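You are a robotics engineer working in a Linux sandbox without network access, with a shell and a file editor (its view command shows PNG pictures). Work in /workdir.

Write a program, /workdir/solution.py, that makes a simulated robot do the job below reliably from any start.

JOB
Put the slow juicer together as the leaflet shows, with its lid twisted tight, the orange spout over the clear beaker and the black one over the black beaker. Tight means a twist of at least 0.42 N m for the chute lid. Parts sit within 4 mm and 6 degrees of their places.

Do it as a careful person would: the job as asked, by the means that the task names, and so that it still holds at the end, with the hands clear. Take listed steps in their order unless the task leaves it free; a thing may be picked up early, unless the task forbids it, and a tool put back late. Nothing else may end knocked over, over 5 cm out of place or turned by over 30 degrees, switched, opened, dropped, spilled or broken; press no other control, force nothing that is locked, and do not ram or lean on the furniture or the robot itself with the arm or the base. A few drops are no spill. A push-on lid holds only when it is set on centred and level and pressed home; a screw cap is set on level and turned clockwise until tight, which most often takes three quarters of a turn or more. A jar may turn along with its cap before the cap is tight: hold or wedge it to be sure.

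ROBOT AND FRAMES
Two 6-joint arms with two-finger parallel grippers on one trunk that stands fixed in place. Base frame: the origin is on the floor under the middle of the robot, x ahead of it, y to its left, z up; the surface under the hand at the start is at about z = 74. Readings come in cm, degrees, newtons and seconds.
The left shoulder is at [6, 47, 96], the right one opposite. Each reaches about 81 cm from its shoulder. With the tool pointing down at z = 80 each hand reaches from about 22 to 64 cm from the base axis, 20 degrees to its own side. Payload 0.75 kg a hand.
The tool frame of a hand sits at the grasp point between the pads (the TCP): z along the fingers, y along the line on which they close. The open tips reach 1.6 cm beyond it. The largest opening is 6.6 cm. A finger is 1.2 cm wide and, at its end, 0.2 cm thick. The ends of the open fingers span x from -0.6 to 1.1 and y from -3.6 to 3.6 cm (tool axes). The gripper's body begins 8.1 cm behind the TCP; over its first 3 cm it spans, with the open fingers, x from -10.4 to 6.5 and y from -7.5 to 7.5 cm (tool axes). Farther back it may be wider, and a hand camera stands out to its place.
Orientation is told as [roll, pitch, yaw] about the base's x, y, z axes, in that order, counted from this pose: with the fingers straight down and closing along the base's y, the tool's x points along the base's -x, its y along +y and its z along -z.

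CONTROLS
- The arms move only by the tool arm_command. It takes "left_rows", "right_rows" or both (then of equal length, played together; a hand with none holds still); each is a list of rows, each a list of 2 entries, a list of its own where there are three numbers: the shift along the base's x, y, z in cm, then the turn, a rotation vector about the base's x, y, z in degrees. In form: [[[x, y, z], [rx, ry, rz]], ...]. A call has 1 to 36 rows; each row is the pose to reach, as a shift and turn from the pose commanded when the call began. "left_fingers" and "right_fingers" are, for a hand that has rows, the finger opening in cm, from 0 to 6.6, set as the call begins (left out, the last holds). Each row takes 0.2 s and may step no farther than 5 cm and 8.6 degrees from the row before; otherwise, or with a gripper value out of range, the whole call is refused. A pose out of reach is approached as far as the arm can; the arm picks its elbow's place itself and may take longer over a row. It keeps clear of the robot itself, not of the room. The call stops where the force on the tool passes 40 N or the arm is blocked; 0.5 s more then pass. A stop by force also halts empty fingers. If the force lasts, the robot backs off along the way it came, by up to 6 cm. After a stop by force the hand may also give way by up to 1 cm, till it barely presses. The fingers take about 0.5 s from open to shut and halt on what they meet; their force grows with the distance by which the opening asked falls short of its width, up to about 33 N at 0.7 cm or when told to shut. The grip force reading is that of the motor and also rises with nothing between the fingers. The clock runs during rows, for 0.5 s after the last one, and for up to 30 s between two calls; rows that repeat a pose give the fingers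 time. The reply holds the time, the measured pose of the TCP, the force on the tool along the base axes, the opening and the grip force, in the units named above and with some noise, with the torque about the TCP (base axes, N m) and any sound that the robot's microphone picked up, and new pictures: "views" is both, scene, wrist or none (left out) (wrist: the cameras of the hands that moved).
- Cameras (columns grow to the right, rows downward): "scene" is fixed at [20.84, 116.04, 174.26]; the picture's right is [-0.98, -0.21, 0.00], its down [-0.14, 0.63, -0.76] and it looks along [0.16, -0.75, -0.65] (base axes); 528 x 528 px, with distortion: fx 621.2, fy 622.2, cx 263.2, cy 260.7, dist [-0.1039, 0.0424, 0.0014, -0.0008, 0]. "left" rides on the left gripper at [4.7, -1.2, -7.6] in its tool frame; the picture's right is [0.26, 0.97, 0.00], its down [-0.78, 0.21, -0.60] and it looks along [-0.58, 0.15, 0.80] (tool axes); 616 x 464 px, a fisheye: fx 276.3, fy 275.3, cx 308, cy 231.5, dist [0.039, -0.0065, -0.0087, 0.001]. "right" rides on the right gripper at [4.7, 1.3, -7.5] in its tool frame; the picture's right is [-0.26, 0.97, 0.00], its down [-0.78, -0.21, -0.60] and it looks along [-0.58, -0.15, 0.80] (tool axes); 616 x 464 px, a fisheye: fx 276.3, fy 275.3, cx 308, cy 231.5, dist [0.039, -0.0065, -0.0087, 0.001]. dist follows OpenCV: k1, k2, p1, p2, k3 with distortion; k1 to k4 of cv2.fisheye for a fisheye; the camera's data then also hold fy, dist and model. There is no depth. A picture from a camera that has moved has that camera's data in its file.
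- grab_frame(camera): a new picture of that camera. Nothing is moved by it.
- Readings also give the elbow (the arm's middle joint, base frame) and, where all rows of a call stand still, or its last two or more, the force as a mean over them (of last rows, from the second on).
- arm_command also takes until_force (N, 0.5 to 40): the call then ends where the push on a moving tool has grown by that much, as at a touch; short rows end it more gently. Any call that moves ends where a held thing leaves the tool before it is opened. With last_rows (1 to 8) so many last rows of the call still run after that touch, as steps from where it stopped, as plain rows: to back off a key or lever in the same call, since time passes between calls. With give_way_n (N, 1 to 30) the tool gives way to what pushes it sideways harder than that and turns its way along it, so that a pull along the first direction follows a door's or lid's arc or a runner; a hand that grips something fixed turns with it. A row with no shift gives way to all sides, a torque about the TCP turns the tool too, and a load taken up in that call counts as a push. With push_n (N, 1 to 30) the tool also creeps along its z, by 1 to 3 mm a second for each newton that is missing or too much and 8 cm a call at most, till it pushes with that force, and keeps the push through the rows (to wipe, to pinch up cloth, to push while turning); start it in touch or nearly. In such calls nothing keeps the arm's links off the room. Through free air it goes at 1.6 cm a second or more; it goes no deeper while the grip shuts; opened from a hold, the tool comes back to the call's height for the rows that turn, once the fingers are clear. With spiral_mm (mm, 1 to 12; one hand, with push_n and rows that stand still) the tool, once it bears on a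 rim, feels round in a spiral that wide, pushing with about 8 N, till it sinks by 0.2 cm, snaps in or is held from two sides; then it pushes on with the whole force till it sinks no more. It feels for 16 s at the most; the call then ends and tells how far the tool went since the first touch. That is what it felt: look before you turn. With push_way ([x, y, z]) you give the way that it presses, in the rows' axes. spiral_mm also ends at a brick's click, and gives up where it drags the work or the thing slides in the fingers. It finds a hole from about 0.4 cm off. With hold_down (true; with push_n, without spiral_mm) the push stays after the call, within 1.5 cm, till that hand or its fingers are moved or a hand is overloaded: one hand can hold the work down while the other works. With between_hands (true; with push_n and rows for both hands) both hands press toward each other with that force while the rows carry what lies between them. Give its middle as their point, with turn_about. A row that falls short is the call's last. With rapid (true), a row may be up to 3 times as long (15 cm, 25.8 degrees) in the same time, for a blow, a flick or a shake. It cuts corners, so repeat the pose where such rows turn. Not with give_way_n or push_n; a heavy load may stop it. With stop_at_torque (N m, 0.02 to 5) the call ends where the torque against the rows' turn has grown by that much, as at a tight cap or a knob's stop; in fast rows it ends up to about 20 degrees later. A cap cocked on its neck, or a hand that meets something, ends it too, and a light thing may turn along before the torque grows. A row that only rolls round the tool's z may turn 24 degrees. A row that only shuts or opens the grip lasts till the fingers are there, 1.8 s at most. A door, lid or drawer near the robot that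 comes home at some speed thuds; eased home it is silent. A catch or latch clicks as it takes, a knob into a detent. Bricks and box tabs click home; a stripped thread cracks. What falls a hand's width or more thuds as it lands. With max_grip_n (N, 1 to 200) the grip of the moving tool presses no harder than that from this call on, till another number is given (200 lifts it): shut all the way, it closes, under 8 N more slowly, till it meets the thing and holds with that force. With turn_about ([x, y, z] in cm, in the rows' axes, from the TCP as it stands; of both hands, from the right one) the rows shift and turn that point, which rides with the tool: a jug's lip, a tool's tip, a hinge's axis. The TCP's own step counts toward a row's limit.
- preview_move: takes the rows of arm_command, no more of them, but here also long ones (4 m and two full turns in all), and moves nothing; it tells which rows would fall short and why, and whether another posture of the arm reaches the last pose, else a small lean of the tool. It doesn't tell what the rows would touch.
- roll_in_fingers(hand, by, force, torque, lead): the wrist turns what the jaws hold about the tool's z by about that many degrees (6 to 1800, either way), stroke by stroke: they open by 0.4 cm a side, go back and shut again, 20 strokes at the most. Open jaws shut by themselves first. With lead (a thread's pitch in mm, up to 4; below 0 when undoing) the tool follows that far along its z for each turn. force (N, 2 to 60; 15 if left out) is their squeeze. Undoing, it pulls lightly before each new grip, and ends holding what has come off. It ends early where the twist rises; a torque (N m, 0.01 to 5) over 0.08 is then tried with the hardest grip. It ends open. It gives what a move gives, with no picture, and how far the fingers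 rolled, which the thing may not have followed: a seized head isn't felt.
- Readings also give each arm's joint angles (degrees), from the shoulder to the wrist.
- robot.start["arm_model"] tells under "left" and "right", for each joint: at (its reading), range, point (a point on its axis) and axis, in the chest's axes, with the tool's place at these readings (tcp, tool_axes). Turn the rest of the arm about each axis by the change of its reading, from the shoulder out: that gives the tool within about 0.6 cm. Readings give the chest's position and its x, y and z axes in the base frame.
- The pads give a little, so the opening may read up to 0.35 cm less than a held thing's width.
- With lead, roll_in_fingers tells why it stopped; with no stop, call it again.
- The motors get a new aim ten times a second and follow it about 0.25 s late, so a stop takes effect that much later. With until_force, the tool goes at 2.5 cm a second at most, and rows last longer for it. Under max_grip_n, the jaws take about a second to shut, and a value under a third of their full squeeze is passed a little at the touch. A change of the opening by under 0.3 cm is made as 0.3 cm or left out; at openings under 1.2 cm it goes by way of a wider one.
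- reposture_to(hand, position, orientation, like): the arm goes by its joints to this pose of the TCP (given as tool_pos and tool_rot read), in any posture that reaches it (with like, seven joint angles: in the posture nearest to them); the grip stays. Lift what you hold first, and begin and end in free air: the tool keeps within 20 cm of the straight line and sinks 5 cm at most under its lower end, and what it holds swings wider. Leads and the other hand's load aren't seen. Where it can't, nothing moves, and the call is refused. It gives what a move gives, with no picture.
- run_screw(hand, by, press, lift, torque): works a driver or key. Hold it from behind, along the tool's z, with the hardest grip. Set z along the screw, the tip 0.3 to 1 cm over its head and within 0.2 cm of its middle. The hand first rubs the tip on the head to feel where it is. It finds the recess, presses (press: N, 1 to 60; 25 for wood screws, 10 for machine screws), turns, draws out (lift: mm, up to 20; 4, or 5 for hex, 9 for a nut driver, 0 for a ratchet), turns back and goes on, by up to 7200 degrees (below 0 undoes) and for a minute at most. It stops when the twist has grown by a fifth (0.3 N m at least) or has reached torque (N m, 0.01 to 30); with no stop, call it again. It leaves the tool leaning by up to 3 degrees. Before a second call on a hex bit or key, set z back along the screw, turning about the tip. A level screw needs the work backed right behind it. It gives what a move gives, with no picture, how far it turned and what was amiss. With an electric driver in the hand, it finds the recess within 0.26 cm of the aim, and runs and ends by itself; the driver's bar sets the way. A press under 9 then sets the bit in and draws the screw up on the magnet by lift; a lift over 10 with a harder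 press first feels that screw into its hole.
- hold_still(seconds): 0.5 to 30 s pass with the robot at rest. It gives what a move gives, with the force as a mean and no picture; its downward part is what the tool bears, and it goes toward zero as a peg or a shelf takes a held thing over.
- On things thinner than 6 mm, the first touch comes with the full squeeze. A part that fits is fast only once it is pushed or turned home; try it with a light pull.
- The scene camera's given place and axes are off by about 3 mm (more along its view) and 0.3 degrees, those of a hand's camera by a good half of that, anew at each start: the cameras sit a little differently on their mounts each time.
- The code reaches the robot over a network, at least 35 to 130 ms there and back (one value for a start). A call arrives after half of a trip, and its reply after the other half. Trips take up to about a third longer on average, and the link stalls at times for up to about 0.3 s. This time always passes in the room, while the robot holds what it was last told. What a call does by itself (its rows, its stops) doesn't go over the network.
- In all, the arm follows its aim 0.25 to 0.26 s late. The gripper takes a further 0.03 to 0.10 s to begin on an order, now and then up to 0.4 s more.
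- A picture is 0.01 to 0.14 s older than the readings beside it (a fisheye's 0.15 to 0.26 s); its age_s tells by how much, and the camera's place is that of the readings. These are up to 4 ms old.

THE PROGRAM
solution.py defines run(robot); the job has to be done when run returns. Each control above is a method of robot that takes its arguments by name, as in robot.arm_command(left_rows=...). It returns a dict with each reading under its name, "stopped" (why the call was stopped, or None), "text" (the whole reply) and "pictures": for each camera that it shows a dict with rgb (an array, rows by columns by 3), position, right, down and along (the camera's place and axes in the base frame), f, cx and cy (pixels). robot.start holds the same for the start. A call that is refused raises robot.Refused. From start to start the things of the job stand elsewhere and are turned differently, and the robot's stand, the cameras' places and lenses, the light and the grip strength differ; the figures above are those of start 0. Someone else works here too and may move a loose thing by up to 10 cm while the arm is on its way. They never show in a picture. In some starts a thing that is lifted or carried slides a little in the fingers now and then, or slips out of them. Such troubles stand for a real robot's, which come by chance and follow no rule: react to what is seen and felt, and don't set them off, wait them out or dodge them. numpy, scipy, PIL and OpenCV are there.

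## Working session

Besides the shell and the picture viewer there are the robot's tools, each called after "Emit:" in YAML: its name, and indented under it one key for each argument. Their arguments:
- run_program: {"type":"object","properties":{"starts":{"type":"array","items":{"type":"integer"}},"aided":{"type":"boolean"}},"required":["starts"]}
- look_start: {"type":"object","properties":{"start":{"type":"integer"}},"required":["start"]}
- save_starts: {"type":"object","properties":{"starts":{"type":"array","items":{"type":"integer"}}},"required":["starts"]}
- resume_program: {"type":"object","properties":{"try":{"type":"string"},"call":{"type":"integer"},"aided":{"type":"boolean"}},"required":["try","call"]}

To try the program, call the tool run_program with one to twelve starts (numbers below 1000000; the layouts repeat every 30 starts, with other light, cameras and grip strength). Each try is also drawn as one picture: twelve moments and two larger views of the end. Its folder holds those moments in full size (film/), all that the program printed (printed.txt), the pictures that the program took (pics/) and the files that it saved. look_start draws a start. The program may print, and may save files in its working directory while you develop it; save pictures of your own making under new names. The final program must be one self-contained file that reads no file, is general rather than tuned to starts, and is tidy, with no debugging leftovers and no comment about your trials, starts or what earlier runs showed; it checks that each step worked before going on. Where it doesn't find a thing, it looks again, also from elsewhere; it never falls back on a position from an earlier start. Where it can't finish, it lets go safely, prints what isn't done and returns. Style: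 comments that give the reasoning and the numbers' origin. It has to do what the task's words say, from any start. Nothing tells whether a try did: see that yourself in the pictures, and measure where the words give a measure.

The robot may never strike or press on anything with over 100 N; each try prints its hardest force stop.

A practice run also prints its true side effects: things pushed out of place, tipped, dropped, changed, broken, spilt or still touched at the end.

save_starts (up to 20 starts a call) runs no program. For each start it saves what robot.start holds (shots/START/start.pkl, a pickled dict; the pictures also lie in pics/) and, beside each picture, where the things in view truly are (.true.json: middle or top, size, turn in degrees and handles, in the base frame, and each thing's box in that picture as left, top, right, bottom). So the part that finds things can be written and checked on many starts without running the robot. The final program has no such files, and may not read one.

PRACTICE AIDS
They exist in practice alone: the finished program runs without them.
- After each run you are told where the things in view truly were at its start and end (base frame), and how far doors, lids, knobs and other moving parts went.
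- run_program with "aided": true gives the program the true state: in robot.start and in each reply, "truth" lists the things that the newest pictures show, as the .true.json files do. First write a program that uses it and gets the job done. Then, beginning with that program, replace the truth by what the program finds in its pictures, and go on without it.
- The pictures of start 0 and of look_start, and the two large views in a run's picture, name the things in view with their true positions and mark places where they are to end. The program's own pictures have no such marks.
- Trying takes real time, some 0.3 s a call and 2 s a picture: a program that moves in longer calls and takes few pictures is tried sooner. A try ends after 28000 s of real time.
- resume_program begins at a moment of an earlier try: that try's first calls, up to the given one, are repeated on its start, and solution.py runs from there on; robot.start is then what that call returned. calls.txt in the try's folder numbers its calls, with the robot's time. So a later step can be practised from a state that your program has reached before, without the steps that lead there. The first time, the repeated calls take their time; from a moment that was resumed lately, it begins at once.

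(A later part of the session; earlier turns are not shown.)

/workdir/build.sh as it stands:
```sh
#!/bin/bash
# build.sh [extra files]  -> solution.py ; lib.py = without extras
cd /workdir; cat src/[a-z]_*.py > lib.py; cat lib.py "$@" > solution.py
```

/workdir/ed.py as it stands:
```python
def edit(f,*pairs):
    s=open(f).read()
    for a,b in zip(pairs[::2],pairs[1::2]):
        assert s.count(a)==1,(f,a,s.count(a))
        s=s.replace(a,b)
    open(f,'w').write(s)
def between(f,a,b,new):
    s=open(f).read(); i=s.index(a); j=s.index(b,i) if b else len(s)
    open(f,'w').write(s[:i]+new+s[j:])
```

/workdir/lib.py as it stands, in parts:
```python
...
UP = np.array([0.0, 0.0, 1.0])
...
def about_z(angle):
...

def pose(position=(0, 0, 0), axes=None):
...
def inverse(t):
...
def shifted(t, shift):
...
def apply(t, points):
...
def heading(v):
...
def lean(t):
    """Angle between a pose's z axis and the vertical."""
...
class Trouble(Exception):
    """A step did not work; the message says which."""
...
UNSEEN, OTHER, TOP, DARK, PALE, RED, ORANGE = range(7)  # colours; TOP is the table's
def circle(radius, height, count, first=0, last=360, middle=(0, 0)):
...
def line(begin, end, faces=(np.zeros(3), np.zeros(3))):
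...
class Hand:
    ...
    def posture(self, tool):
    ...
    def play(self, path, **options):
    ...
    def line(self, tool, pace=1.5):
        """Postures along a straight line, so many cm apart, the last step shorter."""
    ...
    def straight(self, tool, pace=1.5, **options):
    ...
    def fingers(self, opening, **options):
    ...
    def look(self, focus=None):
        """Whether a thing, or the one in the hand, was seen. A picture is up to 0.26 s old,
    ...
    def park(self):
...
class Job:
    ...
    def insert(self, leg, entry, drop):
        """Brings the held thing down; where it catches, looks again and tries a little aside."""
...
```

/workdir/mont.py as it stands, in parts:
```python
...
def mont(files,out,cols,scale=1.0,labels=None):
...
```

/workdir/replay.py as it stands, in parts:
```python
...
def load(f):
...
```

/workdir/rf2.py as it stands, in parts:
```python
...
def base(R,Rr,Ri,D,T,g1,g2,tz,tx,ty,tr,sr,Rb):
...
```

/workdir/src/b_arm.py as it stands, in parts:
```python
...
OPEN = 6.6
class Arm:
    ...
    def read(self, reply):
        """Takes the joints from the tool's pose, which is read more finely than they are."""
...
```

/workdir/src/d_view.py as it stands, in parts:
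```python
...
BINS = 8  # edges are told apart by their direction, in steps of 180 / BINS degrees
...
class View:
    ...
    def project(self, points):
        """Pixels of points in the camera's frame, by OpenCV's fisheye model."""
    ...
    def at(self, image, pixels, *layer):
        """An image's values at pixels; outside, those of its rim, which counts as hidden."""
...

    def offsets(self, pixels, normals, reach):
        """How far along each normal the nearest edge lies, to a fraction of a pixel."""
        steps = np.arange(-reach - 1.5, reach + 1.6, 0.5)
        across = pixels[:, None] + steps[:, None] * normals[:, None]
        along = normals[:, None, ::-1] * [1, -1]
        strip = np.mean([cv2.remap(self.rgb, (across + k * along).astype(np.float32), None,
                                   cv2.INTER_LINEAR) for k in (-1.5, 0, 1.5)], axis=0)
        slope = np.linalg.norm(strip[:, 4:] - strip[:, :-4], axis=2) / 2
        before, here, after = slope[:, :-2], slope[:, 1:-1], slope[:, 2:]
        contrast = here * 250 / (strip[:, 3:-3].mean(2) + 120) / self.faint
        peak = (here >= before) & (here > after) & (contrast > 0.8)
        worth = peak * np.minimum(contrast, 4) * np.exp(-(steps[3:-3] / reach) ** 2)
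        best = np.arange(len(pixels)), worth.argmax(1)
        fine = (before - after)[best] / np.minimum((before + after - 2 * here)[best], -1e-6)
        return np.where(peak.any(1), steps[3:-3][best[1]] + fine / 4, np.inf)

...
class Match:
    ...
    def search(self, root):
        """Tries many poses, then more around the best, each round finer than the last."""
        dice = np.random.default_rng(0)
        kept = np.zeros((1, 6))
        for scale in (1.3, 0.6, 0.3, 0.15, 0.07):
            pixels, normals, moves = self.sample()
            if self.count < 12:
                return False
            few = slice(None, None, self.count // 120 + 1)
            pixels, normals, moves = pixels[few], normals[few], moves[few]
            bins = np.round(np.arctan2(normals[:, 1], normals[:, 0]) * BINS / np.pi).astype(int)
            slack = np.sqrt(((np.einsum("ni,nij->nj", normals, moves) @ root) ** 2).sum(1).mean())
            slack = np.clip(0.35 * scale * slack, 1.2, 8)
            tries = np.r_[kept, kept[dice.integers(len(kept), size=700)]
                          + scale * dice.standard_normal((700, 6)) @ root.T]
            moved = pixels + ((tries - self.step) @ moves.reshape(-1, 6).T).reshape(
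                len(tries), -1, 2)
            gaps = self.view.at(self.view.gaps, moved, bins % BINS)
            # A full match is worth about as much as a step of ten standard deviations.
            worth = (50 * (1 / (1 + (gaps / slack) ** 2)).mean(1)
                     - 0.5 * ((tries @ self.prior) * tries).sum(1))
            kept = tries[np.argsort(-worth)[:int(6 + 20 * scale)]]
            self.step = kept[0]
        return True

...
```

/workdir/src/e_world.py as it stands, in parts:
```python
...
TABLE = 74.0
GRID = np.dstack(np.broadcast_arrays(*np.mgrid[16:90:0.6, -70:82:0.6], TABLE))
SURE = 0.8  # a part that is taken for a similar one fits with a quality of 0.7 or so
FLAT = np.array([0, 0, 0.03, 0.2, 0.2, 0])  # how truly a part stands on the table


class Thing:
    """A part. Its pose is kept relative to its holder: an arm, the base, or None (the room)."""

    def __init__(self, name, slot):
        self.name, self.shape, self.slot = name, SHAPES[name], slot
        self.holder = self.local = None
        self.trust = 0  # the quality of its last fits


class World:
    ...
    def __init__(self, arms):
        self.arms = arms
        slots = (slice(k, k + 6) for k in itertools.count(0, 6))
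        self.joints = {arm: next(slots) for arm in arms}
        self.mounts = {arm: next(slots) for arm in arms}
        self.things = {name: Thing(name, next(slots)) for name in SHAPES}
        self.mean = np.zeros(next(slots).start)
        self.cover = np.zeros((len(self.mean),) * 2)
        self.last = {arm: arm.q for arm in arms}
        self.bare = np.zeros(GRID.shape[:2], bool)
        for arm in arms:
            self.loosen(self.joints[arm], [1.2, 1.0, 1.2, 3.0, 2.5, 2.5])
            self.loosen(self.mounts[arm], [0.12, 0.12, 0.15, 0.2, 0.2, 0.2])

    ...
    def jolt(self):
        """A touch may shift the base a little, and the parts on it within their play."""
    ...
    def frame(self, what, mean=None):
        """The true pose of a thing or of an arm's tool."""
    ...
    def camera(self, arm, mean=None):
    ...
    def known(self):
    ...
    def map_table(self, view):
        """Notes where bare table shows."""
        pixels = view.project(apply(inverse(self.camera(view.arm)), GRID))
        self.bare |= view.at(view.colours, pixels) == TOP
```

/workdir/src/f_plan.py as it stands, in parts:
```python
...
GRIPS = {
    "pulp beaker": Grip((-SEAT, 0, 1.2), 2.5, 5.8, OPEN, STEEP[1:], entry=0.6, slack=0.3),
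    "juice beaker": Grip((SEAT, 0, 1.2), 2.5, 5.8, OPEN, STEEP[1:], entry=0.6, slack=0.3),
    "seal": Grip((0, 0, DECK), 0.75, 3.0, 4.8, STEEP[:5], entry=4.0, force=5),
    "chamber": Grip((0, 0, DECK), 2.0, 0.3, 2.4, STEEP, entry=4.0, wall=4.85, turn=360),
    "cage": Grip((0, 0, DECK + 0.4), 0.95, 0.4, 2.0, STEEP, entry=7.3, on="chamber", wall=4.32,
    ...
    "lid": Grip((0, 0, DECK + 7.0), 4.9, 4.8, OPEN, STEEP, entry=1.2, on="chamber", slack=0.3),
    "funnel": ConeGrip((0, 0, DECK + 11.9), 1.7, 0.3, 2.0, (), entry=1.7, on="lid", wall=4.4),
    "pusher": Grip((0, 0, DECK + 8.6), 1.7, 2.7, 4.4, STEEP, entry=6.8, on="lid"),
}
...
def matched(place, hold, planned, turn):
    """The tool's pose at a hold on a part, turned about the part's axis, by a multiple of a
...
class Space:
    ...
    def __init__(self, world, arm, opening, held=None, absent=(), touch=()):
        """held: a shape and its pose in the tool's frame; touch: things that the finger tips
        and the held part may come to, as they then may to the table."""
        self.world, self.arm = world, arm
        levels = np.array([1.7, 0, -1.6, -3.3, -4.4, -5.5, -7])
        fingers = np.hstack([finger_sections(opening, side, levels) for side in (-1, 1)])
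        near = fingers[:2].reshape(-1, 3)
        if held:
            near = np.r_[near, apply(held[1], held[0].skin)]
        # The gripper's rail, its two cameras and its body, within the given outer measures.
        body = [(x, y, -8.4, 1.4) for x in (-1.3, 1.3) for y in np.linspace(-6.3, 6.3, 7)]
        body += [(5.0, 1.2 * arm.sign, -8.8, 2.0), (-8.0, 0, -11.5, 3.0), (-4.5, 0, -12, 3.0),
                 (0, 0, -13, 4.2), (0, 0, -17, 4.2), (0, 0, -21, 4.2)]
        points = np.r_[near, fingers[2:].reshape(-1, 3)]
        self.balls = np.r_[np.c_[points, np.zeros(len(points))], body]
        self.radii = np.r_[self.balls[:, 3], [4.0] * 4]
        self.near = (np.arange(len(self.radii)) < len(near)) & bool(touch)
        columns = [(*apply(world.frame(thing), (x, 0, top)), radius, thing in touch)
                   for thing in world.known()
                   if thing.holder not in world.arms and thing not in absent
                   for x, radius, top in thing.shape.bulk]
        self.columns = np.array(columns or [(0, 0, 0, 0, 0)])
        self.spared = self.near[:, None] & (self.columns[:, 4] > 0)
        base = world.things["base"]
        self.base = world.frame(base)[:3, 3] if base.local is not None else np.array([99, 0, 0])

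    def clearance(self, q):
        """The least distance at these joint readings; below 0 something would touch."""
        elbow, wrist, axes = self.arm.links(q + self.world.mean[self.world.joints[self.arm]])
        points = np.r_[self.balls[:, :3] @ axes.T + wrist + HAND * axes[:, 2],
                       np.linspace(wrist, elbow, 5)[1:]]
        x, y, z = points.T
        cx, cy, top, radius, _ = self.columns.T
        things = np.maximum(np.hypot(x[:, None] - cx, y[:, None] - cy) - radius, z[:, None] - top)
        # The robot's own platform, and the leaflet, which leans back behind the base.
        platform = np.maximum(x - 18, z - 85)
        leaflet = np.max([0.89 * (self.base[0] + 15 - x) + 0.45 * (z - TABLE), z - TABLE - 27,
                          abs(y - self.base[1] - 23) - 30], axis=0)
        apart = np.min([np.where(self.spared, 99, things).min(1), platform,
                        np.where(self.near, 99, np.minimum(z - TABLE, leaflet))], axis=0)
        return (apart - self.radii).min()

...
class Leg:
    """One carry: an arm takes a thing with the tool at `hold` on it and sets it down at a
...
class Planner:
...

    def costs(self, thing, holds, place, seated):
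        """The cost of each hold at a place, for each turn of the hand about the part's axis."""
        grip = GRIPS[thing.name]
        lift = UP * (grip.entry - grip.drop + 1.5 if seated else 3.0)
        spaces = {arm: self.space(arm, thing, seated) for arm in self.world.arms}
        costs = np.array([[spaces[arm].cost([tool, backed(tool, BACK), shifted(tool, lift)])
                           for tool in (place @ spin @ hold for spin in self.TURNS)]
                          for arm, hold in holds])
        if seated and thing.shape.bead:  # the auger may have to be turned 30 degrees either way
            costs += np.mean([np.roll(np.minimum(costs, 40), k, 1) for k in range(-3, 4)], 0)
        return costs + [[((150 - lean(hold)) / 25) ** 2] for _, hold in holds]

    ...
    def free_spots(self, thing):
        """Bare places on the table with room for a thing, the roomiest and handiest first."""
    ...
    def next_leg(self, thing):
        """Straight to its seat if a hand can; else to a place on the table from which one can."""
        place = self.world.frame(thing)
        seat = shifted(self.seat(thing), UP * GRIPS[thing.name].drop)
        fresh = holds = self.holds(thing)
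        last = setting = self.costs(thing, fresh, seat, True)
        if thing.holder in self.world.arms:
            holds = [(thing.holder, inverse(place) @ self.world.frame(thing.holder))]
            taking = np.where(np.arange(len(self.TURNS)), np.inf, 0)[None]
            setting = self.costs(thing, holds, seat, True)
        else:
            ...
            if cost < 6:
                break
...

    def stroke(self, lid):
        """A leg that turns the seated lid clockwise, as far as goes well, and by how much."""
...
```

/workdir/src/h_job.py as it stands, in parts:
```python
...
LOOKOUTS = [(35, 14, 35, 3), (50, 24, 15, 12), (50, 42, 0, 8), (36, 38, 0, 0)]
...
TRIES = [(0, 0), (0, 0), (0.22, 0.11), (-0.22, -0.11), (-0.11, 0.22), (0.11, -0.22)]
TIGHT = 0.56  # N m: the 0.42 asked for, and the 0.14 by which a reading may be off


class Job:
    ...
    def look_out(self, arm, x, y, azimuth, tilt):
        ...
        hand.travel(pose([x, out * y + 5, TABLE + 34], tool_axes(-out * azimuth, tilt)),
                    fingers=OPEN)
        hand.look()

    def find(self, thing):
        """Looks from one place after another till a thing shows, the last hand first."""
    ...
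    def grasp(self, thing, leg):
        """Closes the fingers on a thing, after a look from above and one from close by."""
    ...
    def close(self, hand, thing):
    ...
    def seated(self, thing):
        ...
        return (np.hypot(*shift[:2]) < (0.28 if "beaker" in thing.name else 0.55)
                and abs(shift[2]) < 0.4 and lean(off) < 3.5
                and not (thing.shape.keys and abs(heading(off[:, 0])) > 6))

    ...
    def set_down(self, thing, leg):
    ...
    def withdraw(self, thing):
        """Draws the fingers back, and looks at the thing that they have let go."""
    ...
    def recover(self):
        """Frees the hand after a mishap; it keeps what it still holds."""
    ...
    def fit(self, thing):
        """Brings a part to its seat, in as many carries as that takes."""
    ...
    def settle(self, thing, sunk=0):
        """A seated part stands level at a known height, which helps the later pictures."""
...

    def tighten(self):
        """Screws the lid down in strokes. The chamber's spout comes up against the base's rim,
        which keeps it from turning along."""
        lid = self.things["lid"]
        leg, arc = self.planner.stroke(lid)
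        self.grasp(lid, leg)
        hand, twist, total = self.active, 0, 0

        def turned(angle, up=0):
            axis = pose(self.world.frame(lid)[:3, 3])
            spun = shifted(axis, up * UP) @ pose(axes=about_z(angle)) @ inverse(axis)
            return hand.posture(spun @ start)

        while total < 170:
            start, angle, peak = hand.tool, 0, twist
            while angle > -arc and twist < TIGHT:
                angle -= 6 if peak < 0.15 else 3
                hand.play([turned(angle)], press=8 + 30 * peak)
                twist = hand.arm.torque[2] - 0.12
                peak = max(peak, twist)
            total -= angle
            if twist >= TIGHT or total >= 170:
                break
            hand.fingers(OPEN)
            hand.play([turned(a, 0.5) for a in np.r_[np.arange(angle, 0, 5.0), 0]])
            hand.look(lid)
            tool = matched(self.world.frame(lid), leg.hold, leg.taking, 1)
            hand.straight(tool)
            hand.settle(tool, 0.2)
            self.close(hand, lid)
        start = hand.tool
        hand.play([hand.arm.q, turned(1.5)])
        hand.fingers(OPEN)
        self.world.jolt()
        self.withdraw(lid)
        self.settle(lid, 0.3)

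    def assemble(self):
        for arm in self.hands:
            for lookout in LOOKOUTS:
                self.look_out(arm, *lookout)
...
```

```bash
cd /workdir; sed -n '/== \[303\]/,/== \[347\]/p' runs/015_start42/log.txt | cut -c1-200; echo; sed -n '/== \[308\]/,/== \[350\]/p' runs/015_start40/log.txt | grep press | tail -9 | cut -c1-110;  sed -n '/== \[345\]/,/== \[387\]/p' runs/015_start46/log.txt | grep press | tail -9| cut -c1-110; echo; sed -n '/== \[25\]/,/== \[50\]/p' runs/015_start46/log.txt | cut -c1-200;  sed -n '/== \[54\]/,/== \[63\]/p' runs/015_start40/log.txt | cut -c1-200; tail -5 runs/015_start42/printed.txt; ls runs/015_start42 | grep -v -E "look|state"
```

```text
== [303] stroke right tilt 20 az 80 arc 80 cost -9.3
  [307] t390 look r:lid96/95 | rel [-0.01 -0.02 19.77] lean 0.2 err [ 0.09 -0.02 -0.08] truelean 0 | cham [47.9, -7.0, 87.2] y-89.0 t0 est y-90.4 lid [47.9, -7.0, 93.8] y75.0
  [310] t392 look r:lid95/94 | rel [-0.01 -0.02 19.77] lean 0.2 err [ 0.09 -0.02 -0.08] truelean 0 | cham [47.9, -7.0, 87.2] y-89.0 t0 est y-90.4 lid [47.9, -7.0, 93.8] y75.0
    [314] press 8 az 80.0 z 94.25 F [10.00  7.20  7.40] T [-0.06  0.23  0.18] w4.66
    [315] press 10 az 74.3 z 94.17 F [9.90 7.10 8.10] T [0.03 0.27 0.16] w4.64
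    [316] press 10 az 69.1 z 94.11 F [9.10 7.60 7.30] T [-0.18  0.02  0.20] w4.64
    [317] press 10 az 63.7 z 94.02 F [8.90 6.90 9.60] T [0.00 0.13 0.17] w4.64
    [318] press 10 az 59.1 z 93.96 F [6.50 5.90 8.10] T [-0.23 -0.11  0.17] w4.64
    [319] press 10 az 53.1 z 93.89 F [5.70 4.90 7.90] T [-0.06 -0.06  0.15] w4.64
    [320] press 10 az 47.5 z 93.79 F [-7.40 -6.90 12.60] T [0.02 0.04 0.16] w4.64
    [321] press 10 az 41.3 z 93.71 F [-6.40 -6.40 12.00] T [-0.15 -0.06  0.08] w4.64
    [322] press 10 az 35.2 z 93.58 F [-7.10 -8.20 10.80] T [-0.06 -0.04  0.16] w4.62
    [323] press 10 az 29.3 z 93.51 F [-4.50 -6.40 10.50] T [ 0.04 -0.04  0.13] w4.62
    [324] press 10 az 22.9 z 93.40 F [-6.20 -5.80 10.50] T [-0.01  0.01  0.16] w4.62
    [325] press 10 az 16.7 z 93.36 F [-1.30 -3.00 11.40] T [-0.11  0.03  0.27] w4.62
    [326] press 12 az 13.3 z 93.29 F [-4.40 -3.70 12.50] T [0.00 0.00 0.31] w4.60
    [327] press 14 az 10.0 z 93.26 F [-5.00 -6.00 13.90] T [ 0.07 -0.02  0.37] w4.60
    [328] press 16 az 5.9 z 93.20 F [-4.50 -6.20 15.30] T [0.18 0.02 0.42] w4.60
  [332] t415 look r:lid93/94 | rel [-0.01  0.00 19.75] lean 0.2 err [-0.01 -0.20  0.10] truelean 0 | cham [48.0, -6.8, 87.2] y-90.0 t0 est y-90.5 lid [48.0, -6.8, 93.6] y-1.0
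    [335] press 17 az 82.0 z 94.22 F [ 5.80  4.50 14.60] T [ 0.05 -0.02  0.37] w4.71
    [336] press 17 az 79.2 z 94.12 F [10.50  7.70 14.40] T [-0.10  0.17  0.48] w4.73
    [337] press 19 az 76.8 z 94.04 F [10.10  7.10 16.50] T [-0.12  0.05  0.54] w4.73
    [338] press 21 az 74.2 z 93.91 F [ 9.40  7.90 18.70] T [-0.15  0.06  0.51] w4.73
    [339] press 21 az 71.9 z 93.84 F [ 9.50  6.80 17.00] T [-0.14  0.09  0.56] w4.71
    [340] press 21 az 69.0 z 93.81 F [ 9.60  6.30 16.60] T [-0.14  0.06  0.61] w4.71
    [341] press 23 az 66.6 z 93.74 F [ 2.20  0.40 16.30] T [-0.20  0.03  0.68] w4.71
  [347] t430 look r:base74/72 lid95/95 | rel [ 0.03 -0.05 19.74] lean 0.2 err [-0.07 -0.15  0.19] truelean 0 | cham [48.1, -6.9, 87.2] y-92.0 t0 est y-90.4 lid [48.1, -6.9, 93.5] y-13.0
== [347] funnel: left tilt 45 az -90>-80 cost 3.6 

    [330] press 14 az -92.7 z 93.56 F [-7.10  4.60 13.80] T [ 0.03 -0.27  0.42] w4.66
    [337] press 17 az -8.5 z 93.75 F [ 5.00 -7.40 14.20] T [0.08 0.08 0.40] w4.60
    [338] press 17 az -11.5 z 93.72 F [ 5.50 -8.20 14.90] T [0.12 0.13 0.45] w4.60
    [339] press 18 az -14.7 z 93.71 F [ 7.00 -9.20 15.30] T [-0.02  0.20  0.55] w4.58
    [340] press 21 az -18.7 z 93.68 F [ 7.70 -9.80 18.50] T [0.10 0.13 0.55] w4.58
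    [341] press 21 az -21.3 z 93.67 F [ 6.30 -9.20 19.20] T [-0.12  0.31  0.67] w4.58
    [342] press 24 az -24.8 z 93.61 F [  6.90 -10.60  23.40] T [0.06 0.24 0.62] w4.58
    [343] press 24 az -28.3 z 93.59 F [  9.40 -11.80  22.80] T [0.15 0.14 0.62] w4.58
    [344] press 24 az -31.4 z 93.53 F [ 2.50 -5.70 16.40] T [0.15 0.16 0.90] w4.58
    [367] press 17 az -78.0 z 94.17 F [-6.90  4.30 18.20] T [ 0.14 -0.23  0.46] w4.52
    [368] press 18 az -80.4 z 94.14 F [-8.30  4.20 18.60] T [ 0.11 -0.13  0.58] w4.52
    [375] press 22 az -5.0 z 93.85 F [ 7.50 -7.70 18.00] T [ 0.23 -0.03  0.44] w4.65
    [376] press 22 az -7.1 z 93.82 F [ 11.80 -11.80  19.90] T [0.22 0.04 0.59] w4.65
    [377] press 22 az -10.5 z 93.76 F [ 10.70 -11.40  20.40] T [0.11 0.18 0.66] w4.65
    [378] press 24 az -13.4 z 93.70 F [ 10.30 -11.30  22.20] T [0.00 0.19 0.36] w4.64
    [379] press 24 az -16.4 z 93.56 F [ 12.00 -11.90  21.50] T [0.11 0.16 0.43] w4.62
    [380] press 24 az -19.2 z 93.47 F [ 13.80 -13.50  21.30] T [0.24 0.14 0.64] w4.58
    [381] press 24 az -22.4 z 93.48 F [ 15.10 -14.50  20.90] T [0.36 0.08 0.69] w4.58

== [25] pulp beaker: left tilt 20 az 60>-79 cost 1.2 
  [29] t49 look l:pulp100/98 | rel [ 5.00 37.98  3.29] lean 0.1 err [-0.00 -0.02 -0.06] truelean 0
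  [32] t52 look l:pulp100/100 | rel [ 5.00 37.98  3.29] lean 0.1 err [ 0.00 -0.02 -0.06] truelean 0
  [37] STOPPED stopped in row 4 (left hand): the held thing left the tool; the commanded pose is now the measured one
Trying again: the left hand was stopped: stopped in row 4 (left hand): the held thing left the tool; the commanded pose is now the measured one
  [42] t67 look l:base98/96 pulp97/98 | rel [ 4.54 38.72  3.29] lean 0.0 err [ 0.04  0.02 -0.06] truelean 0
== [42] pulp beaker: left tilt 20 az 59>-80 cost 1.2 
  [45] t73 look l:pulp100/100 | rel [ 4.58 38.71  3.29] lean 0.0 err [ 0.08  0.01 -0.06] truelean 0
  [48] t76 look l:pulp99/100 | rel [11.50 34.74  3.29] lean 0.0 err [ 0.10 -0.16 -0.06] truelean 0
Trying again: the pulp beaker has moved
== [50] pulp beaker: left tilt 20 az 29>-80 cost 1.0 
== [54] juice beaker: right tilt 20 az -69>80 cost 1.5 
  [58] t87 look r: | rel [ -6.77 -40.32   3.27] lean 0.0 err [-1.27 -8.12 -0.08] truelean 0
Trying again: the juice beaker is not where it was
  [63] t95 look r:base100/99 juic100/99 | rel [ -5.53 -32.21   3.27] lean 0.0 err [-0.03 -0.01 -0.08] truelean 0
== [63] juice beaker: right tilt 20 az -50>80 cost 1.4 
END calls 416 t 518

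calls.txt
film
film.png
log.txt
moves.pkl
pics
printed.txt
solution.py
```

View /workdir/runs/015_start42/film.png

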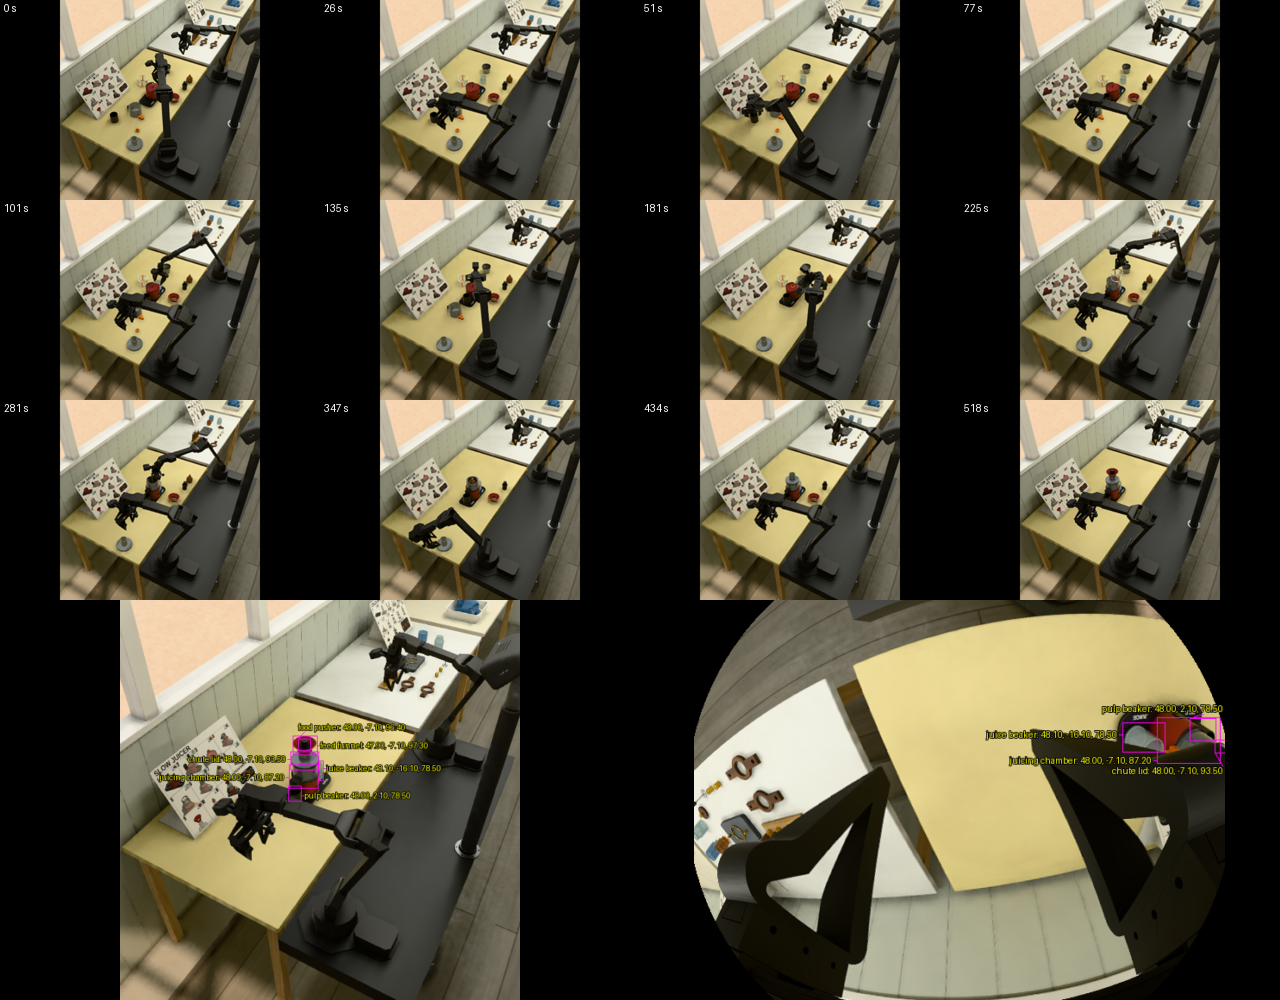

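```bash
cd /workdir; ls shots | tr '\n' ' '; python - <<'E'
import json,glob,collections,numpy as np
for s in range(30):
    T={}
    for f in glob.glob('shots/%d/pics/*.true.json'%s):
        d=json.load(open(f))
        for t in (d if isinstance(d,list) else d.get('things',d)): T[t['name']]=t
    b=T.get('slow juicer base'); l=T.get('juicer leaflet')
    if not b: print(s,'nobase',len(T)); continue
    b=np.array(b['centre'])
    near=[(n[:5],t['centre'][:2]) for n,t in T.items() if n not in('juicer leaflet',) and t['centre'][0]>b[0]+8 and t['centre'][1]>b[1]-14 and abs(t['centre'][1])<70]
    print(s,b[:2],l and (np.round(np.array(l['centre'])[:2]-b[:2],1),l['yaw']),[(n,np.round(np.array(c)-b[:2]).astype(int).tolist()) for n,c in near])
E
python - <<'E'
import sys; sys.path.insert(0,'/workdir')
import os; os.chdir('/workdir')
from replay import *
ims=[]
for s in (42,40,45,46):
    f=sorted(glob.glob('runs/015_start%d/look*.pkl'%s))[7]; L,W,a,v=load(f); W.read(v)
    im=np.uint8(np.dstack([W.bare*200]*3)); b=W.frame(W.things['base'])[:3,3]
    px=lambda x,y:(int((y+70)/.6),int((x-16)/.6))
    for t in W.known(): cv2.circle(im,px(*W.frame(t)[:2,3]),int(t.shape.radius/.6),(255,0,0))
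    cv2.line(im,px(b[0]+15,b[1]-7),px(b[0]+15,b[1]+53),(0,255,0))
    ims.append(Image.fromarray(im[::-1,::-1]).resize((508,248),0))
mont(ims,'v/a.png',2,1,labels=['42','40','45','46'])
E
```

```text
0 1 10 11 12 13 14 15 16 17 18 19 2 20 21 22 23 24 25 26 27 28 29 3 30 31 32 33 34 35 36 37 38 39 4 41 42 43 44 5 6 7 8 9 0 [48. -2.] None []
1 [43. 18.] None [('pulp ', [12, 47]), ('feed ', [14, 8]), ('food ', [11, -5])]
2 [53.  8.] None []
3 [48.  3.] None [('shaft', [10, 11])]
4 nobase 10
5 [53.  3.] None []
6 [53.  8.] None [('juici', [9, 28])]
7 [48. -2.] None [('pulp ', [13, 44]), ('strai', [20, -11])]
8 [48.  8.] None [('juici', [10, 28])]
9 [43. -2.] None [('pulp ', [12, 41])]
10 [38. 13.] (array([24.8, 27.1]), -92.0) [('shaft', [12, 1])]
11 [43. 13.] None [('shaft', [16, 46])]
12 [48. -7.] None [('pulp ', [11, 37]), ('wiper', [16, -9])]
13 [48.  3.] None []
14 [48. -2.] None []
15 [43.  8.] (array([28.2, 16. ]), -92.0) [('pulp ', [19, 43])]
16 [53.  8.] None []
17 [43. -2.] None []
18 [58. 13.] None [('pulp ', [11, 41])]
19 [43.  3.] None [('wiper', [16, -11])]
20 [43. 18.] None [('shaft', [13, 26]), ('auger', [13, -7])]
21 [53. -2.] None [('strai', [15, -5])]
22 [38. 13.] None [('shaft', [13, 31]), ('wiper', [18, -13])]
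23 [43.  8.] None [('shaft', [14, 24])]
24 [48.  3.] None [('pulp ', [15, 13])]
25 [53.  8.] None [('shaft', [10, 22])]
26 [43. 13.] None [('pulp ', [10, 43])]
27 [53. -2.] None [('juici', [10, 25])]
28 [48. -2.] None [('juici', [9, 25])]
29 [48.  3.] None [('pulp ', [8, 47])]
```

View /workdir/v/a.png

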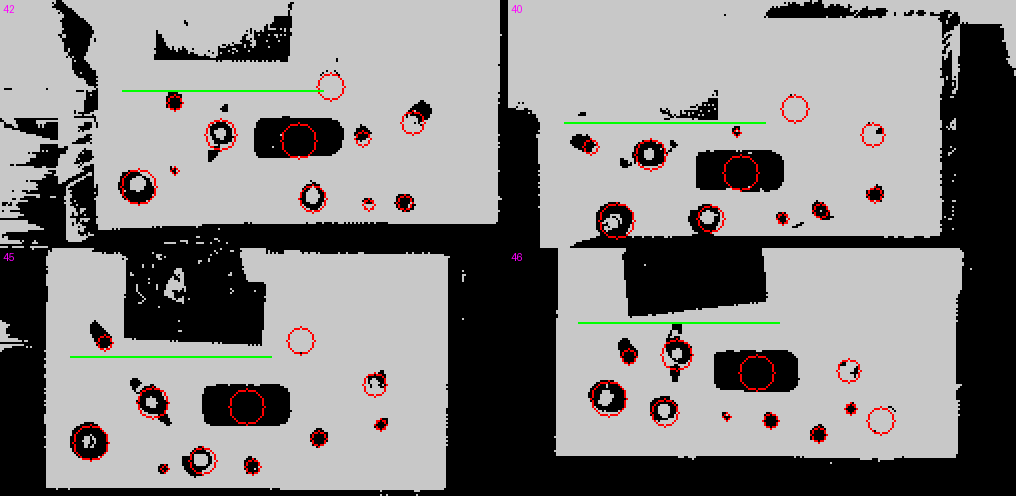

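```bash
cd /workdir; cat surv.py | head -30; python - <<'E'
from ed import *
edit('src/d_view.py','''    def offsets(self, pixels''','''    def gap(self, pixels, normals):
        """How far from each pixel the nearest edge with that normal is."""
        bins = np.round(np.arctan2(normals[..., 1], normals[..., 0]) * BINS / np.pi).astype(int)
        return self.at(self.gaps, pixels, bins % BINS)

    def offsets(self, pixels''',
'''            bins = np.round(np.arctan2(normals[:, 1], normals[:, 0]) * BINS / np.pi).astype(int)
            slack =''','''            slack =''',
'''            gaps = self.view.at(self.view.gaps, moved, bins % BINS)
''','''            gaps = self.view.gap(moved, normals)
''',
'''            bins = np.round(np.arctan2(normals[:, 1], normals[:, 0]) * BINS / np.pi).astype(int)
            self.sharp = np.mean(self.view.at(self.view.gaps, pixels, bins % BINS) < 1.6)
''','''            self.sharp = np.mean(self.view.gap(pixels, normals) < 1.6)
''')
edit('src/e_world.py','''        pixels = view.project(apply(inverse(self.camera(view.arm)), GRID))
        self.bare |= view.at(view.colours, pixels) == TOP
''','''        view.back = inverse(self.camera(view.arm))
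        self.bare |= view.at(view.colours, view.project(apply(view.back, GRID))) == TOP

    def place_leaflet(self, views):
        """Takes the leaflet to stand where its outline meets most edges, behind the base."""
        outline = np.vstack([line(a, b)[3::6, :6] for a, b in zip(LEAFLET, np.roll(LEAFLET, 1, 0))])
        spots = np.mgrid[8:34:0.8, -20:45:0.8, :1].reshape(3, -1).T
        spots += self.frame(self.things["base"])[:3, 3]
        best = -np.inf
        for axes in map(about_z, range(-12, 13, 2)):
            points, worth = spots[:, None] + outline[:, :3] @ axes.T, 0
            for view in views:
                pixels, ahead = (view.project(apply(view.back, points + step))
                                 for step in (0, 0.1 * outline[:, 3:] @ axes.T))
                near = 1 / (1 + (view.gap(pixels, (ahead - pixels)[..., ::-1] * [1, -1]) / 4) ** 2)
                worth += (view.at(view.free, pixels) * (near - 0.4)).sum(1)
            if worth.max() > best:
                best, self.leaflet = worth.max(), pose(spots[worth.argmax()], axes)
''','''class Thing:''','''# The leaflet is an A3 sheet that leans back; its origin is the middle of its foot.
LEAFLET = np.array([(0, -21, 0), (0, 21, 0), (13.5, 21, 26.5), (13.5, -21, 26.5)])


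class Thing:''','''  # how truly a part stands on the table


''','''  # how truly a part stands on the table
''','''        self.bare = np.zeros(GRID.shape[:2], bool)
''','''        self.bare = np.zeros(GRID.shape[:2], bool)
        self.leaflet = None
''')
E
./build.sh; cat > leaf.py <<'E'
from replay import *
def one(d):
    fs=sorted(glob.glob(d+'/look*.pkl'))[:8]; V=[]
    for f in fs: L,W,a,v=load(f); W.read(v); V.append(v)
    t0=time.time(); W.place_leaflet(V); b=W.frame(W.things['base'])[:3,3]
    print(d,W.leaflet[:2,3]-b[:2],'%.0f'%heading(W.leaflet[:,0]),'%.1fs'%(time.time()-t0))
    v=V[0]; im=v.rgb.clip(0,255).astype(np.uint8).copy(); P=np.vstack([line(a,b)[:,:3] for a,b in zip(LEAFLET,np.roll(LEAFLET,1,0))])
    for u in v.project(apply(v.back@W.leaflet,P))[::3]: cv2.circle(im,u.astype(int).tolist(),2,(255,0,255),-1)
    return Image.fromarray(im[::-1,::-1]).resize((308,232))
if __name__=='__main__':
    ds=sum((sorted(glob.glob('runs/%s*'%r)) for r in sys.argv[1:]),[]); mont([one(d) for d in ds],'v/a.png',4,1,labels=[d[-2:] for d in ds])
E
rm -f v/a.png; python leaf.py 012 015
```

```text
from replay import *
from replay import _st
def looks(d):
    if glob.glob(d+'/log.pkl'):
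        st,log=pickle.load(open(d+'/log.pkl','rb'))
        return st,[(e['side'],e['q'],e['rep']['pictures'][e['side']],{t['name']:t for t in e['rep']['truth']}) for e in log]
    st=pickle.load(open('shots/%s/start.pkl'%d.split('start')[-1],'rb')); Ls=[pickle.load(open(f,'rb')) for f in sorted(glob.glob(d+'/look*.pkl'))[:8]]
    return st,[(L['side'],L['state']['q'][L['side']][0],L['picture'],L['truth']) for L in Ls]
def replay(d,verbose=False):
    st,seq=looks(d); arms=[Arm(Fake(st),s) for s in('left','right')]; W=World(arms); T={}; t0=time.time()
    seq=[(a.side,a.q,st['pictures'][a.side],{}) for a in arms]+seq
    for i,(side,q,pic,tr) in enumerate(seq):
        T.update(tr); a=arms[side=='right']; a.q=q; v=View(pic,a)
        if verbose:
            ad=W.adopt
            def adopt(view,th,m):
                ok=ad(view,th,m); print('   ',i,th.name,ok,'%.2f (%.2f %.2f shown %.2f)'%(m.likeness(),m.share,m.sharp,m.shown),(W.camera(a)@m.pose)[:3,3]); return ok
            W.adopt=adopt
        fits=W.read(v)
        if verbose: del W.adopt; print(i,' '.join('%s %.2f'%(t.name,m.quality()) for t,m in fits.items()))
    out=''; E=[]
    for n_,th in W.things.items():
        if TN[n_] not in T: out+=' %s:unseen'%n_; continue
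        if th.local is None: out+=' %s:MISSING'%n_; continue
        e=W.frame(th)[:2,3]-T[TN[n_]]['centre'][:2]; E.append(np.linalg.norm(e))
        if E[-1]>2.2: out+=' %s:%s'%(n_,e)
        if th.trust<SURE: out+=' %s trust %.2f'%(n_,th.trust)
        if n_ in('chamber','base'): out+=' %s yaw %.0f'%(n_,wrap(heading(W.frame(th)[:,0])-T[TN[n_]]['yaw']))
    print(d[-7:],'mean %.2f'%np.mean(E),'%.0fs'%(time.time()-t0),out,flush=True); return W,T
if __name__=='__main__':
runs/012_start41 [20.00 20.00] -2 2.8s
runs/012_start42 [24.80 22.40] -2 2.1s
runs/012_start43 [19.20 34.40] -2 2.1s
runs/012_start44 [17.60 33.60] -12 2.1s
runs/015_start40 [16.00 27.20] -2 2.1s
runs/015_start42 [23.20 22.40] -2 2.1s
runs/015_start45 [19.20 16.00] -4 2.2s
runs/015_start46 [19.20 16.80] 8 2.1s
```

View /workdir/v/a.png

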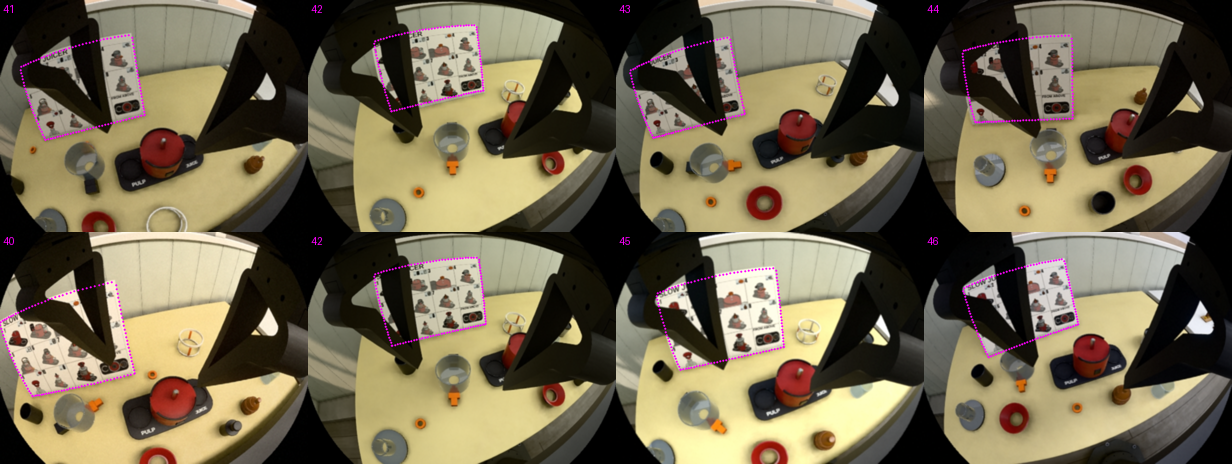

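```bash
cd /workdir; python - <<'E'
from ed import *
edit('src/e_world.py','range(-12, 13, 2)','range(-18, 19, 2)',
'''        self.leaflet = None
''','''        self.leaflet = pose((200, 0, 0))  # out of everyone's way until it is found
''')
f='src/f_plan.py'
edit(f,'''        base = world.things["base"]
        self.base = world.frame(base)[:3, 3] if base.local is not None else np.array([99, 0, 0])
''','''        self.from_leaflet = inverse(world.leaflet)
''',
'''        # The robot's own platform, and the leaflet, which leans back behind the base.
        platform = np.maximum(x - 18, z - 85)
        leaflet = np.max([0.89 * (self.base[0] + 15 - x) + 0.45 * (z - TABLE), z - TABLE - 27,
                          abs(y - self.base[1] - 23) - 30], axis=0)
        apart = np.min([np.where(self.spared, 99, things).min(1), platform,
                        np.where(self.near, 99, np.minimum(z - TABLE, leaflet))], axis=0)
''','''        platform = np.maximum(x - 18, z - 85)  # the one that the robot stands on
        # The leaflet with its stand is a wedge, taken larger by the 1.5 cm that it may be off.
        behind, aside, up = apply(self.from_leaflet, points).T
        leaflet = np.max([0.45 * up - 0.89 * (behind + 1.5), up - 27.5, abs(aside) - 22.5], axis=0)
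        apart = np.min([np.where(self.spared, 99, things).min(1), platform, leaflet,
                        np.where(self.near, 99, z - TABLE)], axis=0)
''','DECK + 11.9)','DECK + 12.0)','DECK + 8.6)','DECK + 8.75)',
'''            holds = [(thing.holder, inverse(place) @ self.world.frame(thing.holder))]
            taking = np.where(np.arange(len(self.TURNS)), np.inf, 0)[None]
''','''            holds, taking = self.as_held(thing)
''',
'''    def costs(self, thing''','''    def as_held(self, thing):
        """The one hold of a thing that is in a hand already, and the costs of taking it so."""
        hold = inverse(self.world.frame(thing)) @ self.world.frame(thing.holder)
        return [(thing.holder, hold)], np.where(np.arange(len(self.TURNS)), np.inf, 0)[None]

    def costs(self, thing''',
'''    def stroke(self, lid):''','''    def way_out(self, thing):
        """A leg on which the thing in a hand is set down on the table."""
        holds, taking = self.as_held(thing)
        for middle in self.free_spots(thing):
            setting = self.costs(thing, holds, pose(middle), False)
            k = setting.argmin()
            if setting[0, k] < 12:
                spot = pose(middle) @ self.TURNS[k]
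                return Leg(0, thing.holder, setting=spot @ holds[0][1], spot=spot)
        raise Trouble("there is no room for the %s" % thing.name)

    def stroke(self, lid):''','holds, taking = self.as_held(thing)\n        for middle in self.free','holds, _ = self.as_held(thing)\n        for middle in self.free')
f='src/h_job.py'
edit(f,'''TIGHT = 0.56  # N m: the 0.42 asked for, and the 0.14 by which a reading may be off
''','''TIGHT = 0.42  # N m
''','''                    fingers=OPEN)
        hand.look()
''','''                    fingers=OPEN)
        hand.look()
        return hand.view
''',
'''                and abs(shift[2]) < 0.4 and lean(off) < 3.5
''','''                and abs(shift[2]) < 0.4 and lean(off) < min(5.5, 17 / thing.shape.radius)
''')
between(f,'    def tighten(self):',None,'''    def tighten(self):
        """Screws the lid down in strokes. The chamber's spout comes up against the base's rim,
        which keeps it from turning along, and a press keeps it from riding up there.

        The wrist's friction adds some 0.14 N m to the reading, give or take 0.15. The twist
        grows by 0.02 N m a degree, so the lid is turned on for 14 degrees after it first reads
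        tight, unless it reads 0.3 more, as it does at the thread's end."""
        lid = self.things["lid"]
        leg, arc = self.planner.stroke(lid)
        self.grasp(lid, leg)
        hand, peak, beyond, total = self.active, 0, 0, 0

        def turned(angle, up=0):
            axis = pose(self.world.frame(lid)[:3, 3])
            spun = shifted(axis, up * UP) @ pose(axes=about_z(angle)) @ inverse(axis)
            return hand.posture(spun @ start)

        def done():
            return beyond >= 14 or peak > TIGHT + 0.3 or total > 240

        while True:
            start, angle = hand.tool, 0
            while angle < arc and not done():
                step = 6 if peak < 0.12 else 3 if peak < TIGHT else 2
                angle, total = angle + step, total + step
                hand.play([turned(-angle)], press=min(8 + 30 * peak, 24))
                twist = hand.arm.torque[2] - 0.14
                beyond += step * (peak > TIGHT and twist > TIGHT - 0.1)
                peak = max(peak, twist)
            if done():
                break
            hand.fingers(OPEN)
            hand.play([turned(a, 0.5) for a in np.r_[-angle:0:5.0, 0]])
            hand.look(lid)
            tool = matched(self.world.frame(lid), leg.hold, leg.taking, 1)
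            hand.straight(tool)
            hand.settle(tool, 0.2)
            self.close(hand, lid)
        start = hand.tool
        hand.play([hand.arm.q, turned(1.5)])  # the strain goes out before the fingers open
        hand.fingers(OPEN)
        self.world.jolt()
        self.withdraw(lid)
        self.settle(lid, 0.3)
        if peak < TIGHT:
            raise Trouble("the lid does not get tight")

    def assemble(self):
        views = [self.look_out(arm, *lookout) for arm in self.hands for lookout in LOOKOUTS]
        self.find(self.base)
        self.world.place_leaflet(views)
        for name in GRIPS:
            self.fit(self.things[name])
            if name == "lid":
                self.tighten()

    def leave(self):
        """Sets down what the hand may still hold, and takes the hand away."""
        hand = self.active
        if hand.held:
            self.set_down(hand.held, self.planner.way_out(hand.held))
        hand.park()


def run(robot):
    job = Job(robot)
    try:
        job.assemble()
    except Trouble as trouble:
        print("Not done:", trouble)
        job.recover()
    job.leave()
''')
E
./build.sh src/dbg.py; python -c "import solution"; cat > sm.sh <<'E'
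#!/bin/bash
# short summary of runs: sm.sh 016
for d in runs/$1*; do echo "## ${d##*_} $(tail -1 $d/log.txt)"; grep -E "Trying|NOT SEATED|STOP|NOTE|Not done|Error|Traceback|cost .* \[|down \([-0-9]+\.|wind [0-9.]+ > ([1-9]|0.[5-9])" $d/log.txt | grep -v "hand was stopped" | sed 's/; the commanded pose.*//' | cut -c1-${2:-130} | head -${3:-14}; grep press\  $d/log.txt | grep "w4" | tail -7 | sed -E 's/.*T \[ *[-0-9.]+ +[-0-9.]+ +([-0-9.]+)\].*/\1/' | tr '\n' ' '; echo; done
E
chmod +x sm.sh
```

```text
(no output)
```

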